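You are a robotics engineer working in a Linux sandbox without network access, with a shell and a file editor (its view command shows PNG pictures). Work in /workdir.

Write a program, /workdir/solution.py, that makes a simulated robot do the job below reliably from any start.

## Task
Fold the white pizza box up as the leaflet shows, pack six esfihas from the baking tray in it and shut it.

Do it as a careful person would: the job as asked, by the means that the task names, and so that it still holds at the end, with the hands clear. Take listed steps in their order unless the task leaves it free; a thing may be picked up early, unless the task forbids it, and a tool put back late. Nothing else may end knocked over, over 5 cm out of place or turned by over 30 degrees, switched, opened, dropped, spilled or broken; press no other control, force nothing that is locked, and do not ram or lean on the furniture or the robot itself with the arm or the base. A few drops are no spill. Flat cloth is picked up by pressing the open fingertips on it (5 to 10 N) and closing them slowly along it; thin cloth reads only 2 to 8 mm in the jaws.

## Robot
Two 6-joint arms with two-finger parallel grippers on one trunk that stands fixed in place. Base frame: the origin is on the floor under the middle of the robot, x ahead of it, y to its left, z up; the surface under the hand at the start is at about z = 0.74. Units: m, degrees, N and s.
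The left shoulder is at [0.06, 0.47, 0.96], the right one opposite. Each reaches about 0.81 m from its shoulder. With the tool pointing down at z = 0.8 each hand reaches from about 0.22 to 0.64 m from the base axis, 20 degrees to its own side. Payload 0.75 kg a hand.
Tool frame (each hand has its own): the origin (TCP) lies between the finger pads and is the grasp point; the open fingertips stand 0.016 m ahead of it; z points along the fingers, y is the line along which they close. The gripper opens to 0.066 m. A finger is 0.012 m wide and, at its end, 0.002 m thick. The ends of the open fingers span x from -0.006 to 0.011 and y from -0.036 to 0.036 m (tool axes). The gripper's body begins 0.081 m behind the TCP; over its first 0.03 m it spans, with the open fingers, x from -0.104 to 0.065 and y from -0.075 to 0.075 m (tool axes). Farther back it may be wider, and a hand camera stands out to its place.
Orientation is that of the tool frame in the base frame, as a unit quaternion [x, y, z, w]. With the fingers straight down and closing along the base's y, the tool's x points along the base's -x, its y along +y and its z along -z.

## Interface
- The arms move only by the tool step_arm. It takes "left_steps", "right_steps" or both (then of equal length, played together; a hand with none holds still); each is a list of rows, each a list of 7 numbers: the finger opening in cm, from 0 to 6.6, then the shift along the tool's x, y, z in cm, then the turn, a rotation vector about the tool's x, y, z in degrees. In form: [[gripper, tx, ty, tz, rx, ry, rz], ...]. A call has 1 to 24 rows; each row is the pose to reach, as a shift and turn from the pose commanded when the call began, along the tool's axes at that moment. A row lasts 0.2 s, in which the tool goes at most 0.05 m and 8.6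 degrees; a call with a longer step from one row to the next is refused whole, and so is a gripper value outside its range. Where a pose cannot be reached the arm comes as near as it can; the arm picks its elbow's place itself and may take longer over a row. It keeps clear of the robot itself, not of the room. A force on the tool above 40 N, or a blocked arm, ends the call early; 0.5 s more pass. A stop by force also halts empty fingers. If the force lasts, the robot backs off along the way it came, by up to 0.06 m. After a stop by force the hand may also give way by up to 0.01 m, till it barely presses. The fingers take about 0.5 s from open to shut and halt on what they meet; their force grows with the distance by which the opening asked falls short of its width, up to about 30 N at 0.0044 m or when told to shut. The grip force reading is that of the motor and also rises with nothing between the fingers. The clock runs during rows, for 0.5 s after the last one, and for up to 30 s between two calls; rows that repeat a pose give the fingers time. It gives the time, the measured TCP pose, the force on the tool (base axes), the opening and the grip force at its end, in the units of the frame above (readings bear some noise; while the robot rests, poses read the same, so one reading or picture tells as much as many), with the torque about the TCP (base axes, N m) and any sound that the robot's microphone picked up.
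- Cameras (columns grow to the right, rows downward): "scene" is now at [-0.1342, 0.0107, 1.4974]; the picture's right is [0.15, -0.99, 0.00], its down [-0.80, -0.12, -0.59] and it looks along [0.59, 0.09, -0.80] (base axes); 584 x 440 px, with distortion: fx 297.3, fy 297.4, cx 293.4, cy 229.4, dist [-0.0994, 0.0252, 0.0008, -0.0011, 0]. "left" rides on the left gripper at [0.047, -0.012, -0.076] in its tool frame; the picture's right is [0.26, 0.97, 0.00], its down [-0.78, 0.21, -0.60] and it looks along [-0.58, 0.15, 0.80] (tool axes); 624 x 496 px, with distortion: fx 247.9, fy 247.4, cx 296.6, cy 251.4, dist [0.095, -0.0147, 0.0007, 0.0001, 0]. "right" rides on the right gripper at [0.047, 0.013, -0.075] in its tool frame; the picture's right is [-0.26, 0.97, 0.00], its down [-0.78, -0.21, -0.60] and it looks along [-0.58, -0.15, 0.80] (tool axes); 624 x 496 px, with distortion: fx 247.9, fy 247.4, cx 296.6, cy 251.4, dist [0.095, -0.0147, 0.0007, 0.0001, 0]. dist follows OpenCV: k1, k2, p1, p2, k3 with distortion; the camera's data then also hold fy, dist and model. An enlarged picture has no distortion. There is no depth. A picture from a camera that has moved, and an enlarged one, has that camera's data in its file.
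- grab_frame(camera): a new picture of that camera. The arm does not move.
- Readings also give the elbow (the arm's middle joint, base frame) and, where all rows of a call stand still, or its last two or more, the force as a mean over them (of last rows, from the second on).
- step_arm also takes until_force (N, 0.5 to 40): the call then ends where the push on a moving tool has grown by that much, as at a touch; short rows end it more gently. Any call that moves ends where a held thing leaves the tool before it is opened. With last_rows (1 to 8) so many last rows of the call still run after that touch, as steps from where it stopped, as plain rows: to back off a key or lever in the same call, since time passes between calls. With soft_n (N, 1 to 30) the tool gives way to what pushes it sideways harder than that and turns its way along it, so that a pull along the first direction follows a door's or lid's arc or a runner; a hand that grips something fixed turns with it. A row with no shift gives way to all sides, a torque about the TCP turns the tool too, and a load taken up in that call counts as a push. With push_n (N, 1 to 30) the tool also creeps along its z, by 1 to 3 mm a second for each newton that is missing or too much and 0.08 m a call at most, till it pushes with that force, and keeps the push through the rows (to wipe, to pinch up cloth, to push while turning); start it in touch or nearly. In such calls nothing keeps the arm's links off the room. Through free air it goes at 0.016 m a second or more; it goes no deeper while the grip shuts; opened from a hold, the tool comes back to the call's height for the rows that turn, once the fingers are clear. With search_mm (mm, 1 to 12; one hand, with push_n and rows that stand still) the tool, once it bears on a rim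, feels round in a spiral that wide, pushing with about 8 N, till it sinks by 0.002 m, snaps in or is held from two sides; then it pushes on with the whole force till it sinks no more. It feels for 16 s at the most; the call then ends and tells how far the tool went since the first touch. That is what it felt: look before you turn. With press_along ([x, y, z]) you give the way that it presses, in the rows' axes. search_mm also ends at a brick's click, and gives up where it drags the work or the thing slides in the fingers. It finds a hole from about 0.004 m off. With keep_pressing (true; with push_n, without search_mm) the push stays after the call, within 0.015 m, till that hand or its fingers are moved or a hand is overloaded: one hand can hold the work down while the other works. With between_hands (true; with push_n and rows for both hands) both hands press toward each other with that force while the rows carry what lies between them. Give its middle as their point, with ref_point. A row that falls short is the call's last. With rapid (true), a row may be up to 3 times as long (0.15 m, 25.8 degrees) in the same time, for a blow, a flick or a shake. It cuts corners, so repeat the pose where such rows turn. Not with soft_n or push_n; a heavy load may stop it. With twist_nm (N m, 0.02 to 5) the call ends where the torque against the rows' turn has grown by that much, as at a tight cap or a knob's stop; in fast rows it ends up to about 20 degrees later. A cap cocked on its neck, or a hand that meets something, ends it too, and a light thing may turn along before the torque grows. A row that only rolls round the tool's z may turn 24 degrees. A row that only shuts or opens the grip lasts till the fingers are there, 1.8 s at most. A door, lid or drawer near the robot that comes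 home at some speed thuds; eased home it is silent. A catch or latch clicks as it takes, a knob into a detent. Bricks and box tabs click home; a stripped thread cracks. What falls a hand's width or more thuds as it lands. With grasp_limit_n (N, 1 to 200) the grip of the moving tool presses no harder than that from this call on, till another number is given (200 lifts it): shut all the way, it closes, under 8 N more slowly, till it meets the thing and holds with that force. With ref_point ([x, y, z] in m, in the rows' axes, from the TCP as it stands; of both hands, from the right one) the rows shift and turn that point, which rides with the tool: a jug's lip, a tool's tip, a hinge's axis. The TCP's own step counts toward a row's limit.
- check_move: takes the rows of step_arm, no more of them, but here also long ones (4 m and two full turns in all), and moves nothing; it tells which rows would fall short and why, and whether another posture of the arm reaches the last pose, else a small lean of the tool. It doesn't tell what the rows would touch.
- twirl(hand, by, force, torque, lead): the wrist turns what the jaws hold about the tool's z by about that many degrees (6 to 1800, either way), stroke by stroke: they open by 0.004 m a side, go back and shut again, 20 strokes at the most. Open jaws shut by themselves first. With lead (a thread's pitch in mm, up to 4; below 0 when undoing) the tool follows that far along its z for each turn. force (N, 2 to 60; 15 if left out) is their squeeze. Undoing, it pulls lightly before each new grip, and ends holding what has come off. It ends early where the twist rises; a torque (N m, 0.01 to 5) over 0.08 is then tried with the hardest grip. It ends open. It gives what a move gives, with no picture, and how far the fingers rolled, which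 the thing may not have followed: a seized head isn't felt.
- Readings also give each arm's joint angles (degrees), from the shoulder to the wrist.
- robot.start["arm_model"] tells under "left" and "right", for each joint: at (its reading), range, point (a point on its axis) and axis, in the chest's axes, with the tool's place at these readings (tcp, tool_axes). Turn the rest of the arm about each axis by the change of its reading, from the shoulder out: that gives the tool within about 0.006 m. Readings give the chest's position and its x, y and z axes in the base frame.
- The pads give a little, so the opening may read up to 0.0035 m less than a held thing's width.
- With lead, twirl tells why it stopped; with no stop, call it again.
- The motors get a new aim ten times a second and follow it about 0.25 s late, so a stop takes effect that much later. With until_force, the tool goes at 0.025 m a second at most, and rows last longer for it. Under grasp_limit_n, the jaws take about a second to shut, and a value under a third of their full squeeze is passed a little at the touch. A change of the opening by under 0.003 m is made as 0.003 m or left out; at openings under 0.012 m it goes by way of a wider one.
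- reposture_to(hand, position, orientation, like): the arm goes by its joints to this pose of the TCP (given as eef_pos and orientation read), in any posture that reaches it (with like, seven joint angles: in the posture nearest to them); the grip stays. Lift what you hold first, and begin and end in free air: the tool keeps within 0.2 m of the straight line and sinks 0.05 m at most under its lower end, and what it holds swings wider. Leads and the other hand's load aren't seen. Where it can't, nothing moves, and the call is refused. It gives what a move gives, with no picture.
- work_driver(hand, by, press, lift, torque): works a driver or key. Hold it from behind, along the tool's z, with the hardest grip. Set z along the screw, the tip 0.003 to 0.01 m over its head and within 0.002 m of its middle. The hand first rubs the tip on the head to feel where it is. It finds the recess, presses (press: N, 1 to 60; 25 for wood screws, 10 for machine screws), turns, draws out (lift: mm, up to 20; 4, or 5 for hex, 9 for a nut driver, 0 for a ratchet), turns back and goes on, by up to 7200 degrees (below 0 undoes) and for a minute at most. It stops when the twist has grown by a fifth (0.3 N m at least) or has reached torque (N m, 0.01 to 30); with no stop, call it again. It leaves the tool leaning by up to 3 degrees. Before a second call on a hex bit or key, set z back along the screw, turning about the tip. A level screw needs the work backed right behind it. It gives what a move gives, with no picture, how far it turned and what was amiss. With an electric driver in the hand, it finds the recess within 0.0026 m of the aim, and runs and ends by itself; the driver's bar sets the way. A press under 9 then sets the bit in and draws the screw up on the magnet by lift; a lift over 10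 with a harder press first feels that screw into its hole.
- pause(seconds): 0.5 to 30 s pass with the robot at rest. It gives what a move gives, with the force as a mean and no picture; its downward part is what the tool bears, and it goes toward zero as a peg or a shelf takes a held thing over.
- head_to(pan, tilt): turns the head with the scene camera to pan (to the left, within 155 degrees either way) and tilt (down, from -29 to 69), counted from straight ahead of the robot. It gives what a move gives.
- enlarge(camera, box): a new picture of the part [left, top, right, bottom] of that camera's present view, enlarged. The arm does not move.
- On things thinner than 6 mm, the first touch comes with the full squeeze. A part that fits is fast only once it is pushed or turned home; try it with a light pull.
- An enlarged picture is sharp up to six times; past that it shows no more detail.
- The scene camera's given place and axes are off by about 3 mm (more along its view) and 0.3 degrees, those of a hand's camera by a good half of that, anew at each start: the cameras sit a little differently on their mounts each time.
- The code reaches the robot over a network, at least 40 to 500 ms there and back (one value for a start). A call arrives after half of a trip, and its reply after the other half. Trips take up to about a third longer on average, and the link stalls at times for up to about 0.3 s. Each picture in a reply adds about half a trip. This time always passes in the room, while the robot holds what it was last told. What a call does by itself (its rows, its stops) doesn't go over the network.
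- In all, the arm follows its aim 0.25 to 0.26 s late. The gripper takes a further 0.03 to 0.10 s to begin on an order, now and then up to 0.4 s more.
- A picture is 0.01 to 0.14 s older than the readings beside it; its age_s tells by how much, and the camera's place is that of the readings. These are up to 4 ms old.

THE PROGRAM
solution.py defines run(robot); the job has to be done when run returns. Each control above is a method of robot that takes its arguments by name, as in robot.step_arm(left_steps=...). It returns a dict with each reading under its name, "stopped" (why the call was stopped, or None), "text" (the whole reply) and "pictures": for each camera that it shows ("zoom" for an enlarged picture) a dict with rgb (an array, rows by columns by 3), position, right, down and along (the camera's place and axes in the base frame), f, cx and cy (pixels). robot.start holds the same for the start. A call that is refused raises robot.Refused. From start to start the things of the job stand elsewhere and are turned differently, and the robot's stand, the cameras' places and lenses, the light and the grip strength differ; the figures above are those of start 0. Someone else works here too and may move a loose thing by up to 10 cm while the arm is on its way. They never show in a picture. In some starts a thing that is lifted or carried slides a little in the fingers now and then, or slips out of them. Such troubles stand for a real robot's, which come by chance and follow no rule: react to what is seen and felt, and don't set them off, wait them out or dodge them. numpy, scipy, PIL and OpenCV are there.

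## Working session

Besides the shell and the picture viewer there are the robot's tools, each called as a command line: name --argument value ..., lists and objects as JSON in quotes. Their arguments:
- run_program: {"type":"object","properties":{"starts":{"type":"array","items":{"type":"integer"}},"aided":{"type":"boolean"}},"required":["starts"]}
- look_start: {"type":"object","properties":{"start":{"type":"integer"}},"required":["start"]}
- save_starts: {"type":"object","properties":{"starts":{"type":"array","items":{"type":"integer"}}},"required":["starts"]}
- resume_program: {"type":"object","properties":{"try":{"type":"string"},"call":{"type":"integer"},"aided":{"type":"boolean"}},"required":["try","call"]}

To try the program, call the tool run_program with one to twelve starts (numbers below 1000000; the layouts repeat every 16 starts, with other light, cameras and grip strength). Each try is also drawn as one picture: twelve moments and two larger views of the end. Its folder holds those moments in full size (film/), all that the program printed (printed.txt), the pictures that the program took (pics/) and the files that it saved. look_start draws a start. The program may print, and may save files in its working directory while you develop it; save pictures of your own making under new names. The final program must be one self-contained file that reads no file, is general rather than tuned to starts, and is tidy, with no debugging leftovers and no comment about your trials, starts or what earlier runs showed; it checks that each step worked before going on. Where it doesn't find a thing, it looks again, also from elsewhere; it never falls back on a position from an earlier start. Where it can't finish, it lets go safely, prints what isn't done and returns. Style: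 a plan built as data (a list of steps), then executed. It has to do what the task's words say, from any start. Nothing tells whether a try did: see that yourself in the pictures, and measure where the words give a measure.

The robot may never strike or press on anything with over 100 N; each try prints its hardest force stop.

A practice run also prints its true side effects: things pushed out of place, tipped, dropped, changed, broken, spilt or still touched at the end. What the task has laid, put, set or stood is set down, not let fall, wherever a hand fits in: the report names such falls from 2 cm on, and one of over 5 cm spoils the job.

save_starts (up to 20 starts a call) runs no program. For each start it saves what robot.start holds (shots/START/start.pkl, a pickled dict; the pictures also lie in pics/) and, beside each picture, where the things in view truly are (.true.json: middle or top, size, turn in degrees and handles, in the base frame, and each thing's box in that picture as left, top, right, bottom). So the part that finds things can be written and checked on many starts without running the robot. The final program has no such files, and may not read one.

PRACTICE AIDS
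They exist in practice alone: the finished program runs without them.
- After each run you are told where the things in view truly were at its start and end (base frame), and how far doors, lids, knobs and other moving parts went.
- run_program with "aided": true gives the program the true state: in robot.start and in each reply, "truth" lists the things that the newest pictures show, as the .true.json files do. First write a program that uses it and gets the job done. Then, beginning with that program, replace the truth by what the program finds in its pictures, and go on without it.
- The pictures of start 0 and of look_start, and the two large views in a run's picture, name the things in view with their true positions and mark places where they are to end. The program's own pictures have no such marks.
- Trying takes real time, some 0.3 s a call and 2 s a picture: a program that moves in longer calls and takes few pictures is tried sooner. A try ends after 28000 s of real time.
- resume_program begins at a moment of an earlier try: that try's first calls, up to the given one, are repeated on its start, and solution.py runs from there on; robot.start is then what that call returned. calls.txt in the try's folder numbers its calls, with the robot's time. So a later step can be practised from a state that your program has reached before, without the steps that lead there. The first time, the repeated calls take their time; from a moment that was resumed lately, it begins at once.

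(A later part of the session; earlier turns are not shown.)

```bash
cd /workdir/src; cat c_vision.py
```

```text
# ---------------------------------------------------------------- seeing

class View:
    """A picture without distortion, its camera's pose, and maps of how bright and how brown it is."""

    def __init__(self, picture):
        self.f, self.centre = float(picture['f']), np.array([picture['cx'], picture['cy']], float)
        rgb = np.ascontiguousarray(picture['rgb'][..., :3])
        if picture.get('dist') is not None:
            lens = np.array([[self.f, 0, self.centre[0]], [0, picture.get('fy', self.f), self.centre[1]], [0, 0, 1]])
            square = lens.copy()
            square[1, 1] = self.f
            rgb = cv2.undistort(rgb, lens, np.array(picture['dist'], float), None, square)
        self.rgb = cv2.GaussianBlur(rgb.astype(np.float32), (0, 0), 0.6)
        whitest = self.rgb[..., 2] > np.percentile(self.rgb[..., 2], 95)
        self.rgb /= self.rgb[whitest].mean(0)
        red, self.light = self.rgb[..., 0], np.ascontiguousarray(self.rgb[..., 2])
        self.brown = (red - self.light) / (red + self.light + np.float32(0.1))
        self.stated = self.eye, self.axes = (1000 * np.array(picture['position'], float),
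                                             np.column_stack([unit(picture[k]) for k in ('right', 'down', 'along')]))

    def project(self, points):
        p = (points - self.eye) @ self.axes
        return p[..., :2] / np.maximum(p[..., 2:], 1) * self.f + self.centre

    def rays(self, pixels):
        p = (pixels - self.centre) / self.f
        return np.concatenate([p, np.ones_like(p[..., :1])], -1) @ self.axes.T

    def on_level(self, pixels, z):
        rays = self.rays(np.asarray(pixels, float))
        return self.eye + rays * (z - self.eye[2]) / rays[..., 2:]

    def covers(self, pixels, border=3):
        return ((pixels > border) & (pixels < np.array(self.light.shape[::-1]) - 1 - border)).all(-1)

    @staticmethod
    def sample(image, pixels):
        return cv2.remap(image, pixels.astype(np.float32), None, cv2.INTER_LINEAR, borderMode=cv2.BORDER_CONSTANT)


Edges = namedtuple('Edges', 'points panel pixels normals weights')


def expected_edges(view, box, panels=None):
    """The points where a white face should end against the table or a cut edge, with normals off the face."""
    frames = box.frames()
    chosen = slice(None) if panels is None else panels[SLABS.panel]
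    panel = SLABS.panel[chosen]
    points = np.einsum('nij,nj->ni', frames[0][panel], SLABS.points[chosen]) + frames[1][panel]
    pixels = view.project(points)
    along = view.project(points + np.einsum('nij,nj->ni', frames[0][panel], SLABS.tangents[chosen])) - pixels
    scale = view.f / np.linalg.norm(points - view.eye, axis=1)
    keep = view.covers(pixels) & (view.f < scale * 2.2 * ((points - view.eye) @ view.axes[:, 2]))
    points, panel, pixels, along, scale = (a[keep] for a in (points, panel, pixels, along, scale))
    normals = unit(along[:, ::-1] * [1, -1])
    aside = normals * 0.3 * scale[:, None]
    rays = view.rays(np.vstack([pixels - aside, pixels + aside]))
    before, after = box.shows_face(view.eye, rays, frames).reshape(2, -1)
    normals[after] *= -1
    weights = np.minimum(1, np.linalg.norm(along, axis=1) / scale)
    return Edges(*(a[before != after] for a in (points, panel, pixels, normals, weights)))


def edge_evidence(view, edges, reach):
    """Across each edge: offsets in pixels, the step down from white there, and whether the robot hides it."""
    offsets = np.arange(-reach - 2, reach + 2.1, 0.5)
    line = edges.pixels[:, None] + edges.normals[:, None] * offsets[:, None]
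    beside = edges.normals[:, None, ::-1] * [1.5, -1.5]
    light, brown = (sum(view.sample(image, line + k * beside) for k in (-1, 0, 1)) / 3
                    for image in (view.light, view.brown))
    step = (light[:, 2:-6] - light[:, 6:-2]) / (light[:, 1:-7] + 0.05)
    browner = np.maximum(brown[:, 6:-2], brown[:, 8:]) - brown[:, :-8]
    step *= np.clip(browner / 0.08, 0, 1) * np.clip((light[:, 1:-7] - 0.3) / 0.1, 0, 1)
    hidden = ((light < 0.42) & (brown < 0.1)).mean(1) > 0.4
    return offsets[4:-4], step, hidden


def edge_score(view, box, panels=None, reach=1.5):
    """How many of the expected edge points are in the picture, and how many should be."""
    edges = expected_edges(view, box, panels)
    if not len(edges.points):
        return 0.0, 0.0
    _, step, hidden = edge_evidence(view, edges, reach)
    found = np.clip(step.max(1) / 0.2, 0, 1)
    return edges.weights @ found, edges.weights @ np.maximum(found, ~hidden)


Matches = namedtuple('Matches', 'points panel gradients misses weights')


def match_edges(view, box, reach):
    """Edge points with their miss in pixels, and the miss's gradient for a shift of each point."""
    edges = expected_edges(view, box)
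    if not len(edges.points):
        raise Retry('the box is out of view')
    offsets, step, _ = edge_evidence(view, edges, reach)
    best = (np.minimum(step, 0.2 + 0.2 * step) * (1 - 0.3 * (offsets / reach) ** 2)).argmax(1)
    rows = np.arange(len(best))
    low, peak, high = (step[rows, np.clip(best + k, 0, len(offsets) - 1)] for k in (-1, 0, 1))
    misses = -offsets[best] - np.clip(0.25 * (high - low) / np.maximum(2 * peak - low - high, 1e-3), -0.5, 0.5)
    slant = (edges.normals * (edges.pixels - view.centre)).sum(1)
    depth = (edges.points - view.eye) @ view.axes[:, 2]
    gradients = np.c_[edges.normals * view.f, -slant] @ view.axes.T / depth[:, None]
    weights = edges.weights * np.clip((peak - 0.06) / 0.1, 0, 1)
    return Matches(edges.points, edges.panel, gradients, misses, weights)


def swing_columns(matches, axes, pivots):
    """Change of each miss per degree that the points swing about each of these axes."""
    moved = np.cross(axes, matches.points[:, None] - pivots)
    return np.radians(np.einsum('nkj,nj->nk', moved, matches.gradients))


def robust_step(columns, misses, weights, scale, offset, spread):
    """Least-squares change that discounts far misses, under a prior that wants the offset undone."""
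    change = np.zeros(columns.shape[1])
    for width in (2 * scale, scale, scale):
        left = misses + columns @ change
        weighted = columns.T * weights / (1 + (left / width) ** 2) ** 2 / (2 * scale) ** 2
        change = -np.linalg.solve(weighted @ columns + np.diag(spread ** -2.0), weighted @ misses + offset / spread ** 2)
    return change


def search_place(view, box, radius, swing, pitch):
    """Coarse search for the place where the box's outline has card inside it and table outside."""
    edges = expected_edges(view, box)
    scale = view.f / np.linalg.norm(edges.points - view.eye, axis=1, keepdims=True)
    card = np.clip((view.light - 0.35) / 0.15, 0, 1) * (view.brown < 0.14) - (view.brown > 0.2)
    card = cv2.GaussianBlur(card.astype(np.float32), (0, 0), max(1.0, pitch * scale.mean() / 3))
    pixels = np.vstack([edges.pixels + edges.normals * scale * k * pitch for k in (-0.8, 0.8)])
    face = box.shows_face(view.eye, view.rays(pixels))
    points = view.on_level(pixels, np.tile(edges.points[:, 2:], (2, 1)))
    every = max(1, len(points) // 400)
    points, signs = box.to_box(points)[::every], np.where(face, 1 / face.mean(), -1 / (1 - face.mean()))[::every]
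    shifts = np.arange(-radius, radius + 1, pitch)
    shifts = np.stack(np.meshgrid(shifts, shifts, [0]), -1).reshape(-1, 3)
    best = (-np.inf, None)
    for yaw in np.arange(-swing, swing + 0.1, pitch / 3):
        moved = Box(box.place + [0, 0, yaw]).to_world(points) + shifts[:, None]
        scores = view.sample(card, view.project(moved)) @ signs / len(signs)
        scores -= 1e-4 * (np.linalg.norm(shifts, axis=1) + abs(yaw))
        best = max(best, (scores.max(), (*shifts[scores.argmax()][:2], yaw)))
    return Box(box.place + best[1], box.angles)


def refine(view, box, spread, reaches, leeway=(30, 30, 10)):
    """Fit place and angles to the edges; spread tells how far each angle may be from the given one."""
    fitted = box.copy()
    spread = np.r_[leeway, spread[1:]]
    for reach in reaches:
        matches = match_edges(view, fitted, reach)
        swings = swing_columns(matches, *fitted.frames()[2:]) * CARRIES.T[matches.panel]
        offset = np.r_[fitted.place - box.place, (fitted.angles - box.angles)[1:]]
        change = robust_step(np.c_[matches.gradients[:, :2], swings], matches.misses, matches.weights,
                             0.25 * reach, offset, spread)
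        fitted.place += change[:3]
        fitted.angles[1:] += change[3:]
    return fitted


def scan_angle(view, box, name, low, high):
    """Set one crease to the angle in this range that explains the most edges."""
    trial, panels, expected = box.copy(), CARRIES[NAMES.index(name)], box[name]
    angles = np.arange(low, high + 0.1, 0.5 if name in ('back wall', 'lid') else 1.5)
    scores = []
    for trial[name] in angles:
        found, due = edge_score(view, trial, panels)
        scores.append(found - 0.3 * due - abs(trial[name] - expected) / 30)
    box[name] = angles[np.convolve(np.pad(scores, 1, 'edge'), [1, 2, 1], 'valid').argmax()]


def agreement(view, box):
    found, due = edge_score(view, box, reach=2)
    return found / (due + 10)


def locate(view, box, worked, expected):
    """Match the box to a picture, after a crease has been worked and may now have the expected angles."""
    fixed, best = np.full(len(NAMES), 0.01), (0, None)
    guesses = [box.bent(expected)] + [box] * bool(expected)
    loose = [name for name in NAMES if worked in lineage(name)[:1 if worked == 'back wall' else 3] or name in expected]
    for radius, swing, pitch in ((25, 6, 5), (130, 30, 10)):
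        for guess in guesses:
            trial = refine(view, search_place(view, guess, radius, swing, pitch), fixed, (8, 5, 3))
            for span in (120, 12) if loose else ():
                for name in loose:
                    scan_angle(view, trial, name, max(-8, trial[name] - span), min(126, trial[name] + span))
                trial = refine(view, trial, fixed, (5, 3))
            trial = refine(view, trial, GIVE, (5, 3, 2, 2))
            best = max(best, (agreement(view, trial), trial), key=lambda pair: pair[0])
        if best[0] > 0.6:
            break
    return best[1] if best[0] > 0.45 else None


def find_esfihas(view, middle, radius):
    """The middles of the dark fillings in light crusts that lie round this point."""
    span = np.arange(-radius, radius + 1, 1.5)
    grid = np.stack(np.meshgrid(middle[0] + span, middle[1] + span, [TABLE + 14]), -1)[:, :, 0]
    pixels = view.project(grid)
    rgb, food = view.sample(view.rgb, pixels), view.sample(view.brown, pixels) > 0.15
    offsets = 1.5 * np.mgrid[-24:25, -24:25]
    distance, quarters = np.hypot(*offsets), [(a * offsets[0] >= 0) & (b * offsets[1] >= 0)
                                              for a, b in product((1, -1), repeat=2)]

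    def ring(image, inner, outer, part=True):
        kernel = (distance >= inner) & (distance < outer) & part
        return cv2.filter2D(image.astype(np.float32), -1, kernel / kernel.sum(), borderType=cv2.BORDER_CONSTANT)

    yellow = rgb[..., 1] - rgb[..., 2]
    crust, filling = np.min([ring(yellow, 16, 24, part) for part in quarters], 0), ring(yellow, 0, 12)
    likeness = (crust - filling) / (ring(rgb[..., 0], 0, 24) + 0.1) * ring(food, 0, 23) ** 3
    score = likeness + 0.5 * (ring(food, 20, 26) - ring(food, 26, 32)) * (likeness > 0.015)
    peaks = (score == ndimage.maximum_filter(score, 25)) & (score > 0.2) & (likeness > 0.02)
    return list(grid[peaks][np.argsort(-score[peaks])])
```

```bash
cd /workdir/src; cat d_arm.py e_room.py
```

```text
# ---------------------------------------------------------------- the arms

SHOULDER = {'left': np.array([60.0, 470, 960]), 'right': np.array([60.0, -470, 960])}
SIGNS = {'left': np.array([-1.0, 1, 1, -1, 1, -1]), 'right': np.ones(6)}
UPPER_ARM, FOREARM, HAND = np.array([59.55, 0, 300]), 300.0, 199.7
LOWEST, HIGHEST = np.array([-175, -104, 22, -175, -105, -175]), np.array([175, 63, 165, 175, 120, 175])
STIFFNESS = np.array([43.0, 230, 220, 70, 35, 10])  # N m / rad
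PARKED = np.array([-15.0, -40, 125, 0, 45, 0])
TIP, CAMERA, OPEN = np.array([3, 0, 13.5]), np.array([47.0, 0, -76]), 66.0
HULL = np.array([(x, side * y, z) for side in (1, -1) for x, y, z in (
    (0, 36, 13), (0, 75, -81), (0, 75, -111), (-104, 30, -90), (65, 22, -76), (28, 28, -200), (-28, 28, -200))]) - TIP
# Wrist postures: bent down, bent up, or with the whole arm in one upright plane.
BENT, FLIPPED, PLANAR = 1, -1, 0

Pose = namedtuple('Pose', 'point axes grip', defaults=[None])  # of the point between the fingertips


def forward(side, joints):
    """TCP and tool axes, and a point and the axis of each joint."""
    angles = np.moveaxis(joints * SIGNS[side], -1, 0)
    R, point, pivots, hinges = np.eye(3), SHOULDER[side], [], []
    links = {1: UPPER_ARM, 2: UP * FOREARM, 5: UP * HAND}
    for k, axis in enumerate((2, 1, 1, 2, 1, 2)):
        R = R @ about(axis, angles[k])
        pivots.append(point)
        hinges.append(R[..., axis] * SIGNS[side][k])
        point = point + R @ links.get(k, np.zeros(3))
    return point, R, np.stack(np.broadcast_arrays(*pivots), -2), np.stack(hinges, -2)


def bearing(v):
    return np.degrees(np.arctan2(v[..., 1], v[..., 0]))


def arccos(x):
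    return np.degrees(np.arccos(np.clip(x, -1, 1)))


def inverse(side, tcp, axes, posture):
    """Joint angles for a tool pose; out of reach, those of the stretched arm."""
    wrist = tcp - axes[..., 2] * HAND - SHOULDER[side]
    waist, reach, upper = bearing(wrist), np.linalg.norm(wrist, axis=-1), np.linalg.norm(UPPER_ARM)
    slope, crook = arccos(wrist[..., 2] / reach), arccos(UPPER_ARM[2] / upper)
    shoulder = slope - crook - arccos((upper ** 2 + reach ** 2 - FOREARM ** 2) / (2 * upper * reach))
    fore = slope + arccos((FOREARM ** 2 + reach ** 2 - upper ** 2) / (2 * FOREARM * reach))
    M = about(1, -fore) @ about(2, -waist) @ axes
    if posture == PLANAR:
        hand = 0 * waist, bearing(M[..., [2, 0], 2]), 0 * waist
    else:
        hand = (bearing(posture * M[..., 2]), posture * arccos(M[..., 2, 2]),
                bearing(posture * M[..., 2, :] * [-1, 1, 1]))
    return np.stack([waist, shoulder, fore - shoulder, *hand], -1) * SIGNS[side]


def sag_and_friction(side, joints):
    """How far each joint sags under the arm's weight, and how far it trails a move."""
    _, R, pivots, hinges = forward(side, joints)
    shoulder, elbow, wrist = pivots[[0, 2, 3]]
    load = np.zeros(6)
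    for centre, mass, last in ((0.35 * shoulder + 0.65 * elbow, 0.8, 1), ((elbow + wrist) / 2, 0.95, 2),
                               (wrist + 90 * R[:, 2], 0.75, 5)):
        load += mass * 9.81e-3 * (np.cross(centre - pivots, -UP) * hinges).sum(1) * (np.arange(6) <= last)
    return (load * [0, 0.155, 0.145, 0.5, 0.8, 0],
            [0.33, 0.1, 0.43, 0.12, 0.13, 0.3] + abs(load) * [0, 0.08, 0, 0, 0.07, 0])


def stack(poses):
    return np.array([p.point for p in poses]), np.array([p.axes for p in poses])


def hull_of(points, axes):
    return points[..., None, :] + HULL @ np.swapaxes(axes, -1, -2)


class Arm:
    """One arm, commanded in true poses: it allows for its measured errors, sag, friction and softness."""

    def __init__(self, cell, side):
        self.cell, self.side = cell, side
        self.error = np.zeros(15)  # joint offsets, shoulder shift, camera shift and turn
        self.posture, self.drift = BENT, np.zeros(6)
        self.sent, self.grip, self.goal = self.joints(), self.width, self.pose()

    def read(self, name):
        return self.cell.reply[self.side + '_' + name]

    @property
    def width(self):
        return 1000 * self.read('gripper_width')

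    def joints(self):
        """The joint readings, made finer by the pose reading."""
        rough = np.delete(self.read('joint angles'), 2)
        fine = inverse(self.side, 1000 * np.array(self.read('eef_pos')),
                       Rotation.from_quat(self.read('orientation')).as_matrix(), BENT if rough[4] >= 0 else FLIPPED)
        return fine if abs(fine - rough).max() < 0.5 else rough

    def pose(self, joints=None):
        tcp, axes = forward(self.side, (self.joints() if joints is None else joints) + self.error[:6])[:2]
        return Pose(tcp + axes @ TIP + self.error[6:9], axes)

    def solve(self, points, axes, posture):
        points = points - self.error[6:9]
        if posture == PLANAR:
            axes = about(2, bearing(points - SHOULDER[self.side])) @ about(1, arccos(axes[..., 2, 2]))
        return inverse(self.side, points - axes @ TIP, axes, posture) - self.error[:6]

    def slanted(self, point, tilt, grip=None):
        """The planar pose with the fingers tilted away from the shoulder."""
        azimuth = bearing(point - self.error[6:9] - SHOULDER[self.side])
        return Pose(point, about(2, azimuth) @ about(1, 180 - tilt), grip)

    def margin(self, points, axes, posture):
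        """The least room along a path: degrees to the joints' limits, millimetres to things around."""
        joints = np.unwrap(self.solve(points, axes, posture), period=360, axis=-2)
        room = np.minimum(joints - LOWEST, HIGHEST - joints).min(-1)
        if posture != PLANAR:
            room = np.minimum(room, abs(joints[..., 4]) - 12)
        return np.minimum(room, self.clearance(points, axes)).min(-1)

    def clearance(self, points, axes):
        """The hand's room from the robot's own platform and shoulder, and from the things around."""
        hull = hull_of(points, axes)
        x, y, z = np.moveaxis(hull - self.error[6:9] - SHOULDER[self.side], -1, 0)
        robot = np.minimum(np.maximum(x - 128, z + 65), np.hypot(x, y) - 115)
        return np.minimum(robot, self.cell.room.for_hand(hull)).min(-1)

    def send(self, aims, grips, **options):
        """Play joint aims and openings as rows."""
        rows, joints, grip = [], self.sent, self.grip
        for aim, opening in zip(aims, grips):
            (p0, R0), (p1, R1) = forward(self.side, joints)[:2], forward(self.side, aim)[:2]
            count = int(max(np.linalg.norm(p1 - p0) / 44, np.linalg.norm(turn_of(R0.T @ R1)) / 8)) + 1
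            rows += [[joints + (aim - joints) * k / count, grip + (opening - grip) * k / count]
                     for k in range(1, count + 1)]
            joints, grip = aim, opening
        # The gripper makes no change under 3 mm, so small ones are gathered.
        grip, last, way = self.grip, 0, 0
        for index, row in enumerate(rows):
            if abs(row[1] - grip) > 3.05:
                grip, last, way = row[1], index, np.sign(row[1] - grip)
            row[1] = grip
        if (grips[-1] - grip) * way > 0:
            for row in rows[last:]:
                row[1] = grips[-1]
        while rows:
            p0, R0 = forward(self.side, self.sent)[:2]
            played = []
            for joints, grip in rows[:24]:
                p, R = forward(self.side, joints)[:2]
                played.append(np.r_[np.clip(grip, 0, OPEN) / 10, (p - p0) @ R0 / 10, turn_of(R0.T @ R)].tolist())
            reply = self.cell.call('step_arm', **{self.side + '_steps': played}, **options)
            stop = reply['stopped'] or ('out of reach' if 'out of reach' in reply['text'] else '')
            count = int(re.search(r'row (\d+)', stop + ' row 24').group(1))
            self.sent, self.grip = rows[:count][-1]
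            rows = rows[count:] or rows[-1:] * bool(stop)
            if stop:
                self.sent = self.joints()
                if 'left the tool' not in stop:
                    self.goal = self.pose()
                    raise Retry(stop)

    def path(self, poses, push=0.0, step=12, swing=5, **options):
        """Follow poses in straight lines, pushing down (or along a vector) with that many newtons."""
        force = -UP * push if np.isscalar(push) else push
        point, axes, grip = self.goal.point, self.goal.axes, self.grip
        targets, grips = [], [grip]
        for pose in poses:
            spin, opening = turn_of(axes.T @ pose.axes), grip if pose.grip is None else pose.grip
            count = int(max(np.linalg.norm(pose.point - point) / step, np.linalg.norm(spin) / swing, 1e-3) + 0.999)
            for t in np.arange(1, count + 1) / count:
                targets.append(self.solve(point + (pose.point - point) * t, axes @ turn(spin * t), self.posture))
                grips.append(grip + (opening - grip) * t)
            point, axes, grip = pose.point, pose.axes, opening
        before, aims = self.joints(), []
        if abs(np.diff([before] + targets, axis=0)).max() > 60 or min(q[2] for q in targets) < 14:
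            raise Retry('out of reach')
        for target in targets:
            sag, friction = sag_and_friction(self.side, target)
            tcp, R, pivots, hinges = forward(self.side, target)
            give = np.degrees(np.cross(tcp + R @ TIP - pivots, force) * hinges).sum(1) / 1000 / STIFFNESS
            self.drift = np.clip(self.drift + 2 * np.clip((target - before) / 0.08, -1, 1), -1, 1)
            if not aims:
                aims.append(before - sag + 0.8 * friction * self.drift + give)
            aims.append(target - sag + friction * self.drift + give)
            before = target
        self.goal = Pose(point, axes)
        self.send(aims, grips, **options)

    def move(self, point, push=0.0, **options):
        self.path([Pose(point, self.goal.axes)], push, **options)

    def fingers(self, opening, **options):
        self.send([self.sent], [opening], **options)

    def settle(self):
        """Take up what is left between the hand and its goal."""
        for _ in range(3):
            if np.linalg.norm(self.pose().point - self.goal.point) < 1:
                return
            target = self.solve(self.goal.point, self.goal.axes, self.posture)
            miss, (sag, friction) = target - self.joints(), sag_and_friction(self.side, target)
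            way = np.sign(miss) * (abs(miss) > 0.05)
            aim = np.where(way * self.drift > 0.9, self.sent + miss, target - sag + friction * way)
            self.drift = np.where(way == 0, self.drift, way)
            self.send([np.where(way == 0, self.sent, aim)], [self.grip])

    def touch(self, pose, push):
        """Come down on a surface; returns how much higher it lies than the pose."""
        self.path([pose._replace(point=pose.point + 8 * UP)])
        self.settle()
        self.move(pose.point - 4 * UP, push, step=4)
        higher = self.pose().point[2] - pose.point[2] - 1
        self.goal = Pose(pose.point + higher * UP, pose.axes)
        return higher

    def raised(self, joints, height):
        """These joints with the shoulder swung back until the hand is above that height."""
        tries = joints - np.outer(np.arange(0, 60, 1.5), [0, 1, 0, 0, 0, 0])
        lowest = hull_of(*self.pose(tries)[:2])[..., 2].min(-1)
        return tries[np.minimum(lowest, TABLE + height).argmax()]

    def swing_to(self, joints, grip=None):
        """Go by the joints through free air, as near as the arm can come."""
        self.goal, self.drift = self.pose(joints), np.zeros(6)
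        if abs(joints - self.joints()).max() > 1.5 or grip is not None and abs(grip - self.grip) > 3:
            try:
                self.send([joints - sag_and_friction(self.side, joints)[0]], [self.grip if grip is None else grip])
            except Retry as stop:
                if str(stop) != 'out of reach':
                    raise

    def reposture(self, start, end, depth=0):
        aim = end - sag_and_friction(self.side, end)[0]
        tcp, axes = forward(self.side, aim)[:2]
        try:
            reply = self.cell.call('reposture_to', hand=self.side, position=(tcp / 1000).tolist(),
                                   orientation=Rotation.from_matrix(axes).as_quat().tolist(),
                                   like=np.insert(aim, 2, 0).tolist())
        except self.cell.robot.Refused as refusal:
            if depth > 2:
                raise Retry(str(refusal))
            self.reposture(start, (start + end) / 2, depth + 1)
            return self.reposture((start + end) / 2, end, depth + 1)
        self.sent = self.joints() if reply['stopped'] else aim
        if reply['stopped']:
            raise Retry(reply['stopped'])

    def travel(self, target, grip=None):
        """Rise clear of everything, cross over and come down on these joint angles."""
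        for height in (130, 200, 280, 360):
            start, end = self.raised(self.joints(), height), self.raised(target, height)
            points, axes = self.pose(np.linspace(start, end, 16))[:2]
            if hull_of(points, axes)[..., 2].min() > TABLE + 105 and self.clearance(points, axes).min() > 0:
                break
        self.swing_to(start)
        self.reposture(start, end)
        self.swing_to(target, grip)

    def go(self, pose, posture):
        self.posture = posture
        self.travel(self.solve(pose.point, pose.axes, posture), pose.grip)

    def park(self):
        self.travel(PARKED, OPEN)

    def let_go(self):
        """Open the fingers a little and draw them out."""
        self.fingers(min(OPEN, self.width + 12), grasp_limit_n=200)
        self.goal = self.pose()
        if self.goal.point[2] < TABLE + 80:
            self.move(self.goal.point + 10 * UP - 45 * self.goal.axes[:, 2])

    def view(self):
        view = View(self.cell.robot.grab_frame(camera=self.side)['pictures'][self.side])
        view.joints = self.joints()
        self.place_camera(view)
        return view

    def place_camera(self, view):
        (p0, R0), (p1, R1) = (forward(self.side, view.joints + k * self.error[:6])[:2] for k in (0, 1))
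        view.eye = p1 + self.error[6:9] + R1 @ ((view.stated[0] - p0) @ R0 + self.error[9:12])
        view.axes = R1 @ turn(self.error[12:]) @ R0.T @ view.stated[1]

    def viewpoints(self, target, distance, tilts):
        """Poses and postures that have the target in the part of the picture that the fingers leave free."""
        for azimuth, tilt, posture in product(range(0, 360, 30), tilts, (BENT, FLIPPED)):
            axes = about(2, azimuth) @ about(1, 180 - tilt)
            point = target + axes @ (TIP - CAMERA - distance * about(1, -14)[:, 2])
            if (point[2] > TABLE + 90 and self.clearance(point, axes) > 20
                    and self.margin(point[None], axes[None], posture) > 3):
                yield Pose(point, axes, OPEN), posture

    def fit(self, box, views, reaches, touched=None):
        """Fit the arm's errors to its pictures of the box, the last maybe far off, and its joints on touching it."""
        spread = np.array([2, 1.5, 1.5, 3, 3, 3, 8, 8, 4, 2, 2, 2, 0.3, 0.3, 0.3])
        for reach in reaches:
            parts = []
            for view in views:
                width = reach if view is views[-1] else min(reach, 3)
                self.place_camera(view)
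                matches = match_edges(view, box, width)
                _, axes, pivots, hinges = forward(self.side, view.joints + self.error[:6])
                columns = -np.c_[swing_columns(matches, hinges, pivots + self.error[6:9]), matches.gradients,
                                 matches.gradients @ axes, swing_columns(matches, axes.T, view.eye)]
                parts.append((columns * 4 / width, matches.misses * 4 / width, matches.weights))
            if touched is not None:
                tip, (pivots, hinges) = self.pose(touched).point, forward(self.side, touched + self.error[:6])[2:]
                row = np.r_[np.radians(np.cross(hinges, tip - pivots)[:, 2]), UP, np.zeros(6)]
                parts.append((row[None] / 10, [(tip[2] - TABLE - CARD - 1) / 10], [1e5]))
            self.error += robust_step(*map(np.concatenate, zip(*parts)), 1, self.error, spread)
        self.place_camera(views[-1])


# ---------------------------------------------------------------- the room

GRID = np.stack(np.meshgrid(np.arange(0, 1000, 5.0), np.arange(-700, 1200, 5.0), [TABLE], indexing='ij'), -1)[:, :, 0]


def distance_from(mask):
    """Distance from a region of the grid, below zero inside it."""
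    return 5 * (ndimage.distance_transform_edt(~mask) - ndimage.distance_transform_edt(mask))


def convex(mask):
    corners = cv2.convexHull(np.argwhere(mask)[:, ::-1].astype(np.int32))
    return cv2.fillConvexPoly(np.zeros(mask.shape, np.uint8), corners, 1) > 0


def main_part(mask, weights):
    """The connected part of a mask that holds the most weight."""
    labels, count = ndimage.label(mask)
    totals = ndimage.sum(weights, labels, range(1, count + 1))
    if not np.any(totals):
        raise Retry('the table, the leaflet or the tray is not seen')
    return labels == 1 + np.argmax(totals)


class Room:
    """How far each spot on the table's level is from the table's edge, the leaflet and the tray."""

    def __init__(self):
        self.edge = self.tray = np.full(GRID.shape[:2], 999.0)
        self.leaflet = 520 - GRID[..., 0]

    def survey(self, view, box, esfihas):
        pixels = view.project(GRID)
        light, brown = view.sample(view.light, pixels), view.sample(view.brown, pixels)
        card = box.shows_face(view.eye, (GRID - view.eye).reshape(-1, 3)).reshape(light.shape)
        card = ndimage.binary_dilation(card, iterations=3)
        bare = ndimage.binary_opening((brown > 0.18) | card, iterations=3)
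        bare, table = main_part(bare, card), np.zeros_like(bare)
        (x0, x1), (y0, y1) = (
            (int(np.percentile(part.argmax(0), 40)), len(part) - int(np.percentile(part[::-1].argmax(0), 40)))
            for part in (bare[:, bare.sum(0) > 30], bare.T[:, bare.sum(1) > 60]))
        table[x0:x1, y0:y1] = True
        things = ndimage.binary_opening(table & ~((brown > 0.18) | card), iterations=2)
        food = np.zeros_like(table)
        for esfiha in esfihas:
            food |= np.linalg.norm((GRID - esfiha)[..., :2], axis=-1) < 45
        self.edge = -distance_from(table) - 10
        self.tray = distance_from(convex(main_part(things & (distance_from(food) < 60) | food, food)))
        self.leaflet = distance_from(convex(main_part(things & (self.tray > 0), (light > 0.55) & (self.edge > 0))))

    @staticmethod
    def at(field, points):
        index = np.clip(np.round((points - GRID[0, 0])[..., :2] / 5).astype(int), 0, np.array(field.shape) - 1)
        return field[index[..., 0], index[..., 1]]

    def for_hand(self, points):
        """How far points of a hand are from the leaflet and, where they are low, from the table's edge."""
        height = points[..., 2] - TABLE
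        leaflet = np.maximum(self.at(self.leaflet, points) + 0.6 * height - 15, height - 290)
        return np.minimum(leaflet, np.maximum(self.at(self.edge, points), 3 * (height - 8)))

    def for_box(self, box, places):
        """The box's room at each of these places."""
        def placed(points):
            return np.c_[places[:, :2], 0 * places[:, 0]][:, None] + points @ about(2, -places[:, 2])

        outline = box.to_box(box.rim())[::12]
        rim, middles = placed(outline), placed(np.array([(0, 0, 0), (0, 250, 0)], float))
        platform = rim[..., 0] - np.where(outline[:, 2] > 50, 185, 105)
        clear = np.minimum.reduce([self.at(self.leaflet, rim) - 10, self.at(self.tray, rim) - 5, platform])
        return np.minimum(clear.min(-1), (self.at(self.edge, middles) - [45, 10]).min(-1))
```

```bash
cd /workdir/src; cat f_cell.py h_move.py p_plan.py z_debug.py cfg.py mk.sh
```

```text
# ---------------------------------------------------------------- looking and making room

PLACES = np.array(list(product(range(250, 521, 10), range(-40, 641, 20), range(-50, 51, 5))), float)


class Cell:
    """The robot's arms, and what is known of the room and the box."""

    def __init__(self, robot):
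        self.robot, self.reply, self.clicks = robot, robot.start, 0
        self.room, self.box, self.tray, self.focus = Room(), None, None, None
        self.left, self.right = Arm(self, 'left'), Arm(self, 'right')

    def call(self, control, **arguments):
        self.reply = getattr(self.robot, control)(**arguments)
        self.clicks += len(re.findall(r'\bclick\b', self.reply['text']))
        return self.reply

    def overview(self):
        """A picture of the whole table, with both arms out of the way."""
        for arm in (self.left, self.right):
            if abs(arm.joints() - PARKED).max() > 5:
                arm.park()
        self.call('head_to', pan=15, tilt=50)
        return View(self.robot.grab_frame(camera='scene')['pictures']['scene'])

    def survey(self):
        """Find the box, the esfihas and the free part of the table from above."""
        view = self.overview()
        box = Box((400, 220, 0), self.box and self.box.angles)
        box = refine(view, search_place(view, box, 260, 45, 12), np.full(len(NAMES), 0.01), (5, 3, 2, 2))
        esfihas = [e for e in find_esfihas(view, (450, -150), 330) if abs(box.to_box(e)[:2]).max() > 110]
        if agreement(view, box) < 0.35:
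            raise Retry('the box is not seen')
        if self.tray is None or len(esfihas) > 3:
            self.room.survey(view, box, esfihas)
            self.tray = np.median(esfihas, 0)
        self.box = box

    def measure(self, arm, count):
        """Measure an arm's errors from pictures of the box, taken in postures as unlike as can be, and a touch."""
        choices = [choice for spot in product((-90, 90), (-120, 120, 320), [0])
                   for choice in arm.viewpoints(self.box.to_world(spot), 230, (-25, 0, 20, 40))]
        if len(choices) < count:
            raise Retry('the hand cannot get a view of the box')
        joints = np.array([arm.solve(pose.point, pose.axes, posture) for pose, posture in choices])
        joints *= [3, 3, 2, 0.6, 1, 0.6]
        nearest, views = -np.linalg.norm(joints - np.median(joints, 0), axis=1), []
        arm.error[:] = 0
        for index in range(count):
            pick = nearest.argmax()
            distance = np.linalg.norm(joints - joints[pick], axis=1)
            nearest = np.minimum(nearest, distance) if index else distance
            arm.go(*choices[pick])
            views.append(arm.view())
            arm.fit(self.box, views, (40, 30, 20, 12, 8, 5, 3))
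        arm.fit(self.box, views, (3, 2, 2))
        if min(agreement(view, self.box) for view in views) < 0.45:
            raise Retry('the pictures of the box do not agree')
        spots = [Pose(self.box.to_world((u, v, CARD)), about(2, azimuth) @ about(1, 180), 40)
                 for u, v, azimuth in product((0, -60, 60), (0, 60), (0, -45))]
        spot = max(spots, key=lambda pose: min(12, arm.margin(*stack([pose]), BENT)))
        arm.go(spot._replace(point=spot.point + 40 * UP), BENT)
        arm.touch(spot, 2)
        arm.fit(self.box, views, (3, 2, 2), touched=arm.joints())
        arm.move(spot.point + 40 * UP)

    def look(self, expected=None):
        """Match the box anew from above the crease last worked, which may now have the expected angles."""
        arm, focus = self.left, self.focus
        spot, facing = (focus.spot * [1, 1, 0], focus.out) if focus else (np.zeros(3), np.zeros(3))
        for attempt in range(3):
            target = self.box.to_world(spot + 10 * UP)
            choices = [choice for inset in (0, 60, 120) for choice in arm.viewpoints(
                target + inset * unit(SHOULDER['left'] - target) * [1, 1, 0], 230 + 40 * attempt, (0, 15))]
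            if choices:
                def cost(choice):
                    pose, posture = choice
                    sight = target - pose.point - pose.axes @ (CAMERA - TIP)
                    travel = abs(arm.solve(pose.point, pose.axes, posture) - arm.joints()).max()
                    return (travel / 100 + max(0, sight @ self.box.axes @ facing / 10)
                            + arccos(unit(sight) @ pose.axes @ about(1, -14)[:, 2]) / 2)

                arm.go(*sorted(choices, key=cost)[min(attempt, len(choices) - 1)])
                box = locate(arm.view(), self.box, focus and focus.name, expected or {})
                if box:
                    self.box, self.focus = box, None
                    return
            if attempt:
                self.survey()
        raise Retry('the box is not seen')

    def approach(self, crease, hover, posture):
        """Bring the left hand over its work, and make sure from there that the box is still in place."""
        self.left.go(hover(), posture)
        view = self.left.view()
        box = refine(view, self.box, GIVE / 2, (10, 6, 3, 2), leeway=(2, 2, 0.5))
        if agreement(view, box) > 0.5:
            self.box = box
        else:
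            before, self.focus = self.box.place, crease
            self.look()
            if abs(self.box.place - before).max() > 3:
                raise Retry('the box has moved')
            self.left.go(hover(), posture)
        self.focus = crease

    def margins(self, arm, poses, posture, places):
        """The room that the arm would have for these poses with the box at each of these places."""
        points, axes = stack(poses)
        spin = about(2, places[:, 2] - self.box.place[2])
        points = (points - self.box.origin) @ np.swapaxes(spin, 1, 2) + TABLE * UP
        return arm.margin(points + np.c_[places[:, :2], 0 * places[:, 0]][:, None], spin[:, None] @ axes, posture)

    def choose(self, options, poses, movable):
        """The option and posture that leave the left arm most room for its poses.

        Raises Misplaced when there is too little room here and clearly more elsewhere.
        """
        paths = [(option, posture, poses(option)) for option in options for posture in (BENT, FLIPPED)]
        here = [self.margins(self.left, path, posture, self.box.place[None])[0] for _, posture, path in paths]
        best = np.argmax(np.minimum(here, 12) - 0.2 * np.arange(len(paths)))
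        if here[best] < 1 and movable:
            places = PLACES[self.room.for_box(self.box, PLACES) > 0]
            there = np.max([self.margins(self.left, path, posture, places) for _, posture, path in paths], 0)
            if there.max() > here[best] + 4 or here[best] < -6:
                raise Misplaced(places, there)
        return paths[best][:2]

    def begin(self, options, poses, movable=True):
        """Choose among creases for a move with these poses, and bring the hand to the first pose."""
        crease, posture = self.choose(options, poses, movable)
        self.approach(crease, lambda: poses(crease)[0], posture)
        return crease


# ---------------------------------------------------------------- moving the box

EARS = [name for name in NAMES if name.endswith('ear')]
EFFORT = np.array([1, 1, 3]) / 100  # of a change of place


def grip_on(crease):
    """The poses that take the box by this flap; the last one pinches it."""
    angle = crease.cell.box[crease.name]
    if angle >= 60:
        return [crease.astride(angle, 70, 32), crease.astride(angle, 17, 32), crease.astride(angle, 17)]
    way, depth = crease.fork(crease.edge(), -42, 26)
    return way + [crease.astride(48, length_of(crease.name) - depth - 4)]


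def handles(cell):
    """The flaps by which the box may be moved, with the poses for that and what using each costs."""
    box = cell.box
    for side in ('far side', 'near side'):
        for crease in creases(cell, side, (0, 60, -60)) * bool(box[side] > RAISED):
            yield crease, grip_on(crease), [], 0 if box[side] >= 60 else 3
    for ear in EARS:
        for crease in creases(cell, ear, [PANELS[ear].hinge[0]]) * bool(box[PANELS[ear].parent] < 8):
            if box[ear] > RAISED:
                yield crease, grip_on(crease), [], 2
            else:
                yield (crease, [crease.at(64, 8, -42, 28, OUTSIDE), crease.astride(48, 24)],
                       [crease.at(60, 0, -7, OPEN, OUTSIDE), crease.at(-14, 3, 34, 58, INSIDE)], 4)


def plan_move(cell, places, room):
    """The handle, posture and place that give most room for the next move, or get nearest to such a place."""
    arm, start = cell.left, cell.box.place
    good = places[room >= min(5, room.max() - 1)]
    short = cKDTree(good * EFFORT).query(places * EFFORT)[0]
    depth = cKDTree(places[room < 1] * EFFORT).query(places * EFFORT)[0] if (room < 1).any() else 0
    worth = (0.5 * np.clip(room, 0, 12) + 8 * np.minimum(depth, 0.3) - 10 * short
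             - abs(places - start) @ EFFORT - 0.03 * abs(places[:, 2]))
    now = min(0, cell.room.for_box(cell.box, start[None])[0]) - 5
    ways = [start + share * (places - start) for share in (0.25, 0.5, 0.75, 1)]
    clear = np.all([cell.room.for_box(cell.box, way) > now for way in ways[:3]], 0)
    clear &= abs(places - start) @ EFFORT > 0.12
    best = (-np.inf, None)
    for (crease, poses, prying, cost), posture in product(handles(cell), (BENT, FLIPPED)):
        pried = not prying or max(cell.margins(arm, prying, p, start[None])[0] for p in (BENT, FLIPPED)) > -3
        if pried and cell.margins(arm, poses, posture, start[None])[0] > -3:
            feasible = clear & np.all([cell.margins(arm, poses[-2:], posture, way) > -1 for way in ways], 0)
            scores = np.where(feasible, worth - cost, -np.inf)
            best = max(best, (scores.max(), (crease, posture, places[scores.argmax()])), key=lambda pair: pair[0])
    if not best[1]:
        raise Retry('the box cannot be moved')
    return best[1]


def move_box(cell, places, room):
    """Drag the box by a raised side or ear toward a place with room; with none in reach, raise an ear."""
    crease, posture, place = plan_move(cell, places, room)
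    if cell.box[crease.name] <= RAISED:
        return lift_ear(cell, crease.name, movable=False)
    cell.approach(crease, lambda: grip_on(crease)[0], posture)
    arm, way, start, carried = cell.left, grip_on(crease), cell.box, []
    arm.path(way[1:2])
    arm.path(way[2:], step=6)
    arm.fingers(0)
    for share in np.linspace(0, 1, 8):
        cell.box = Box(start.place + share * (place - start.place), start.angles)
        carried.append(grip_on(crease)[-1])
    arm.path([pose._replace(point=pose.point + 3 * UP) for pose in carried] + carried[-1:], step=20)
    arm.path(grip_on(crease)[-2::-1], step=15)
    return {}


# ---------------------------------------------------------------- the plan

# A step is done once one of the creases in `goal` has that angle.
Step = namedtuple('Step', 'goal move arguments')
Stage = namedtuple('Stage', 'title steps')


def side_steps(which):
    side = which + ' side'
    return [Step({side: 14}, lever_side, [side]),
            Step({side: 32}, pry_side, [side]),
            Step({side: 60}, bite_side, [side]),
            Step({side: 79}, draw_over, [side, (0, 45, -45), 45, 162])]


def ear_steps(which):
    front, back = which + ' front ear', which + ' back ear'
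    return [Step({front: 70}, roll_ear, [front, 148, 36, 18, 85]),
            Step({back: 81}, roll_ear, [back, 162, 40, 22, 95])]


def wing_steps(which):
    wing = which + ' wing'
    return [Step({wing: 45}, bend_tab, [wing, (260, 225, 295), 126, 75]),
            Step({wing: 85}, draw_over, [wing, (260, 225, 295), 38, 170])]


PLAN = [
    Stage('fold the sides up', side_steps('far') + side_steps('near')),
    Stage('fold the four ears in', ear_steps('near') + ear_steps('far')),
    Stage('fold the front wall up and roll it over the ears', [
        Step({'front wall': 9}, rock, ['front wall', 44]),
        Step({'front wall': 22}, raise_strip, []),
        Step({'front wall': 42}, raise_wall, []),
        Step({'front wall': 84}, roll_strip, []),
        Step({'wall top': 83}, press_strip, [])]),
    Stage('raise the back wall and the lid', [Step({'back wall': 7}, rock, ['back wall', 46])]),
    Stage('fold the wings and the flap in', wing_steps('far') + wing_steps('near')
          + [Step({'flap': 50}, bend_tab, ['flap', [0], 116, 75])]),
]


def attempt(cell, step):
    """Make one move of a step, or move the box for it, and look at what came of it; True if it was the step's own."""
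    expected, own = {}, False
    try:
        try:
            expected, own = step.move(cell, *step.arguments), True
        except Misplaced as need:
            expected = move_box(cell, *need.args)
    except Retry as reason:
        print('again:', reason)
        cell.left.let_go()
    cell.look(expected)
    return own


def work(cell, stage):
    """Go on with the first step of a stage that is not done, until all are."""
    spent = [0] * len(stage.steps)
    while True:
        pending = [k for k, step in enumerate(stage.steps)
                   if not any(cell.box[name] >= angle for name, angle in step.goal.items())]
        if not pending:
            return
        if spent[pending[0]] >= 15:
            raise GiveUp(stage.title)
        spent[pending[0]] += 3 if attempt(cell, stage.steps[pending[0]]) else 1


def run(robot):
    cell = Cell(robot)
    cell.survey()
    cell.measure(cell.left, 8)
    for stage in PLAN:
        work(cell, stage)


# ================= debug harness (not part of the final program)
import pickle, time, os, glob, traceback, sys, builtins
np.set_printoptions(suppress=True, precision=1, linewidth=200)
CFG = dict(stop=None, cheat=True, only_survey=False)
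exec(open('/workdir/src/cfg.py').read())
LOG = open('log.txt', 'w', buffering=1)
def log(*a): builtins.print(*a, file=LOG)
print = log
AB = {n: ''.join(w[0] for w in n.split()) for n in NAMES}; AB.update({'far wing': 'fW', 'near wing': 'nW'})
def fmt(v, n=0): return ' '.join('%.*f' % (n, x) for x in v)
TRUE = {'angles': {}, 'place': None, 'tilt': 0, 'fresh': set(), 'es': []}
def read_truth(reply):
    TRUE['fresh'] = set(); es = []
    for t in reply.get('truth') or []:
        n = t['name'].replace('white pizza box', '').strip().replace('left', 'near').replace('right', 'far').replace('lid wing', 'wing').replace('lid flap', 'flap')
        if n == '': TRUE['place'] = np.array([t['centre'][0] * 1000, t['centre'][1] * 1000, t['yaw']]); TRUE['tilt'] = t.get('tilt', 0); TRUE['fresh'].add('base')
        elif n in NAMES and 'now' in t: TRUE['angles'][n] = t['now']; TRUE['fresh'].add(n)
        elif n == 'esfiha': es.append(np.array(t['centre']) * 1000)
    if es: TRUE['es'] = es
class Spy:
    def __init__(s, robot): s.r = robot; s.start = robot.start; s.Refused = robot.Refused; s.n = 0; s.cell = None; s.last = {}; s.pics = 0; s.reply = robot.start; read_truth(robot.start)
    def __getattr__(s, name):
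        def f(**k):
            r = getattr(s.r, name)(**k); s.n += 1; read_truth(r); s.reply = r; c = s.cell
            if name in ('grab_frame', 'enlarge'): s.pics += 1; s.pic = r['pictures'][k['camera'] if name == 'grab_frame' else 'zoom']; return r
            ch = ' '.join('%s=%.0f' % (AB[n], a) for n, a in TRUE['angles'].items() if abs(a - s.last.get(n, 0)) > 1.2)
            s.last.update({n: a for n, a in TRUE['angles'].items() if abs(a - s.last.get(n, 0)) > 1.2})
            if name == 'step_arm' and c and c.box:
                h = 'left' if 'left_steps' in k else 'right'; arm = getattr(c, h); c.reply = r; p = arm.pose().point
                b = Box(TRUE['place']) if TRUE['place'] is not None else c.box
                who = [x.name for x in traceback.extract_stack()[:-1] if x.name not in ('send', 'call', 'path', 'move')][-1]
                ex = [l for l in r['text'].split('\n') if not l.startswith(('clock', 'left_', 'right_', 'chest', 'head', 'stops so far', 'left joints allow', 'right joints allow'))]
                if who != 'swing_to' or ex or ch: log('   %d %s %s @ %s e %s F %s g %.1f %.0fN %s box %s %s %s' % (s.n, who, h[0], fmt(b.to_box(p)), fmt((p - arm.goal.point) @ b.axes), fmt(r[h + '_force']), arm.width, r[h + '_gripper_force'], ch, fmt(b.place), TRUE['tilt'] or '', str(ex)[:130] if ex else ''))
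            elif r.get('stopped') or ch: log('   %d %s %s %s' % (s.n, name, r.get('stopped') or '', ch))
            return r
        return f
def true_box(box):
    b = box.bent(TRUE['angles']) if TRUE['angles'] else box.copy()
    if TRUE['place'] is not None and 'base' in TRUE['fresh']: b.place = np.where(abs(b.place - TRUE['place']) > [4, 4, 1.5], TRUE['place'], b.place)
    return b
SEEN = []
def compare(cell, tag, prior, worked, expected):
    spy, b = cell.robot, cell.box
    bad = {n: (b[n], TRUE['angles'][n]) for n in TRUE['fresh'] if n != 'base' and abs(b[n] - TRUE['angles'][n]) > (2 if n in ('lid', 'back wall') else 3.5)}
    d = b.place - TRUE['place'] if 'base' in TRUE['fresh'] else np.zeros(3)
    log(' %s %d pic %d t %.0f place %s d %s' % (tag, spy.n, spy.pics, spy.reply['clock'], fmt(b.place), fmt(d, 1)), ' '.join('%s=%.0f' % (AB[n], b[n]) for n in NAMES if n == worked or n in expected), 'BAD ' + ' '.join('%s %.0f/%.0f' % (AB[n], *v) for n, v in bad.items()) if bad else '')
    SEEN.append(dict(tag=tag, n=spy.n, pic=spy.pics, joints=cell.left.joints(), error=cell.left.error.copy(), prior=(prior.place, prior.angles), worked=worked, expected=expected, est=(b.place.copy(), b.angles.copy()), true=(TRUE['place'], dict(TRUE['angles']), set(TRUE['fresh']))))
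    if CFG['cheat']:
        for n, v in bad.items():
            if abs(v[0] - v[1]) > 6: b[n] = v[1]
def wrap(cls, name):
    old = getattr(cls, name)
    def deco(f): setattr(cls, name, lambda *a, **k: f(old, *a, **k))
    return deco
@wrap(Cell, 'look')
def _(old, cell, expected=None):
    prior, worked = cell.box.copy(), cell.focus and cell.focus.name
    old(cell, expected); compare(cell, 'LOOK', prior, worked, expected or {})
    if cell.robot.reply.get('truth'):
        st = dict(place=cell.box.place, angles=cell.box.angles, room=cell.room.__dict__ if False else None, tray=cell.tray, el=cell.left.error, er=cell.right.error, stage=STATE.get('stage', 0), room_file=STATE['room'], extra={k: v for k, v in cell.__dict__.items() if k in ('packed', 'clicks')})
        pickle.dump(st, open('/workdir/state2/%.2f_%.4f.pkl' % (cell.robot.reply['clock'], cell.robot.reply['left_eef_pos'][0]), 'wb'))
@wrap(Cell, 'approach')
def _(old, cell, crease, hover, posture):
    prior = cell.box.copy(); old(cell, crease, hover, posture); compare(cell, 'hover %s %s %+d %+d' % (AB[crease.name], fmt(crease.spot[:2]), crease.sign, posture), prior, None, {})
@wrap(Cell, 'overview')
def _(old, cell):
    v = old(cell); pickle.dump(cell.robot.pic, open('overview%d.pkl' % cell.robot.n, 'wb')); return v
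@wrap(Cell, 'measure')
def _(old, cell, arm, count):
    old(cell, arm, count); log('MEASURED', arm.side, arm.error, 'box', cell.box.place, TRUE['place'])
    STATE['room'] = '/workdir/state2/room_%d.bin' % (abs(hash(cell.box.place.tobytes())) % 10 ** 9); pickle.dump(cell.room.__dict__, open(STATE['room'], 'wb'))
STATE = {}
_attempt, _work, _move_box, _Cell = attempt, work, move_box, Cell
def attempt(cell, step):
    log('STEP', step.move.__name__, *step.arguments[:1], 'call', cell.robot.n)
    if CFG['stop'] and CFG['stop'] in step.move.__name__ + ' ' + str(step.arguments[:1]): raise SystemExit
    return _attempt(cell, step)
def move_box(cell, *a): log(' MOVE'); return _move_box(cell, *a)
def work(cell, stage): STATE['stage'] = PLAN.index(stage); return _work(cell, stage)
def resume(spy):
    r = spy.start; f = min(glob.glob('/workdir/state2/*.pkl'), key=lambda f: abs(np.array(f[16:-4].split('_'), float) - [r['clock'], r['left_eef_pos'][0]]) @ [1, 100])
    st = pickle.load(open(f, 'rb')); cell = spy.cell = _Cell(spy); cell.room.__dict__ = pickle.load(open(st['room_file'], 'rb')); STATE['room'] = st['room_file']
    cell.left.error, cell.right.error, cell.tray = st['el'], st['er'], st['tray']; cell.box = true_box(Box(st['place'], st['angles'])); cell.__dict__.update(st['extra'])
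    for arm in (cell.left, cell.right): arm.goal = arm.pose()
    log('RESUMED', f, r['clock'], cell.box.place, cell.box.angles)
    if 'resume' in CFG: return CFG['resume'](cell)
    for stage in PLAN[st['stage']:]: work(cell, stage)
_run = run
def run(robot):
    global Cell
    spy, t0, end = Spy(robot), time.time(), 'done'
    def Cell(r): spy.cell = _Cell(r); return spy.cell
    try:
        if robot.start['clock'] > 0: resume(spy)
        elif CFG['only_survey']: Cell(spy).survey()
        else: _run(spy)
    except SystemExit: end = 'stopped'
    except Exception as e: log(traceback.format_exc()); end = repr(e)[:150]
    pickle.dump(SEEN, open('seen.pkl', 'wb')); b = spy.cell.box
    builtins.print(end, 'calls', spy.n, 'real %.0f' % (time.time() - t0), ' '.join('%s=%.0f' % (AB[n], a) for n, a in (TRUE['angles'].items() or zip(NAMES, b.angles)) if abs(a) > 3))
    if not CFG.get('keep_view'): robot.head_to(pan=150, tilt=-25); robot.grab_frame(camera='scene')
CFG['only_survey']=True
#!/bin/bash
# mk.sh [extra files]: builds solution.py from the parts, plus extras (debug)
cd /workdir/src; cat [a-r]_*.py "$@" > ../solution.py; python -c "compile(open('../solution.py').read(),'s','exec')"
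```

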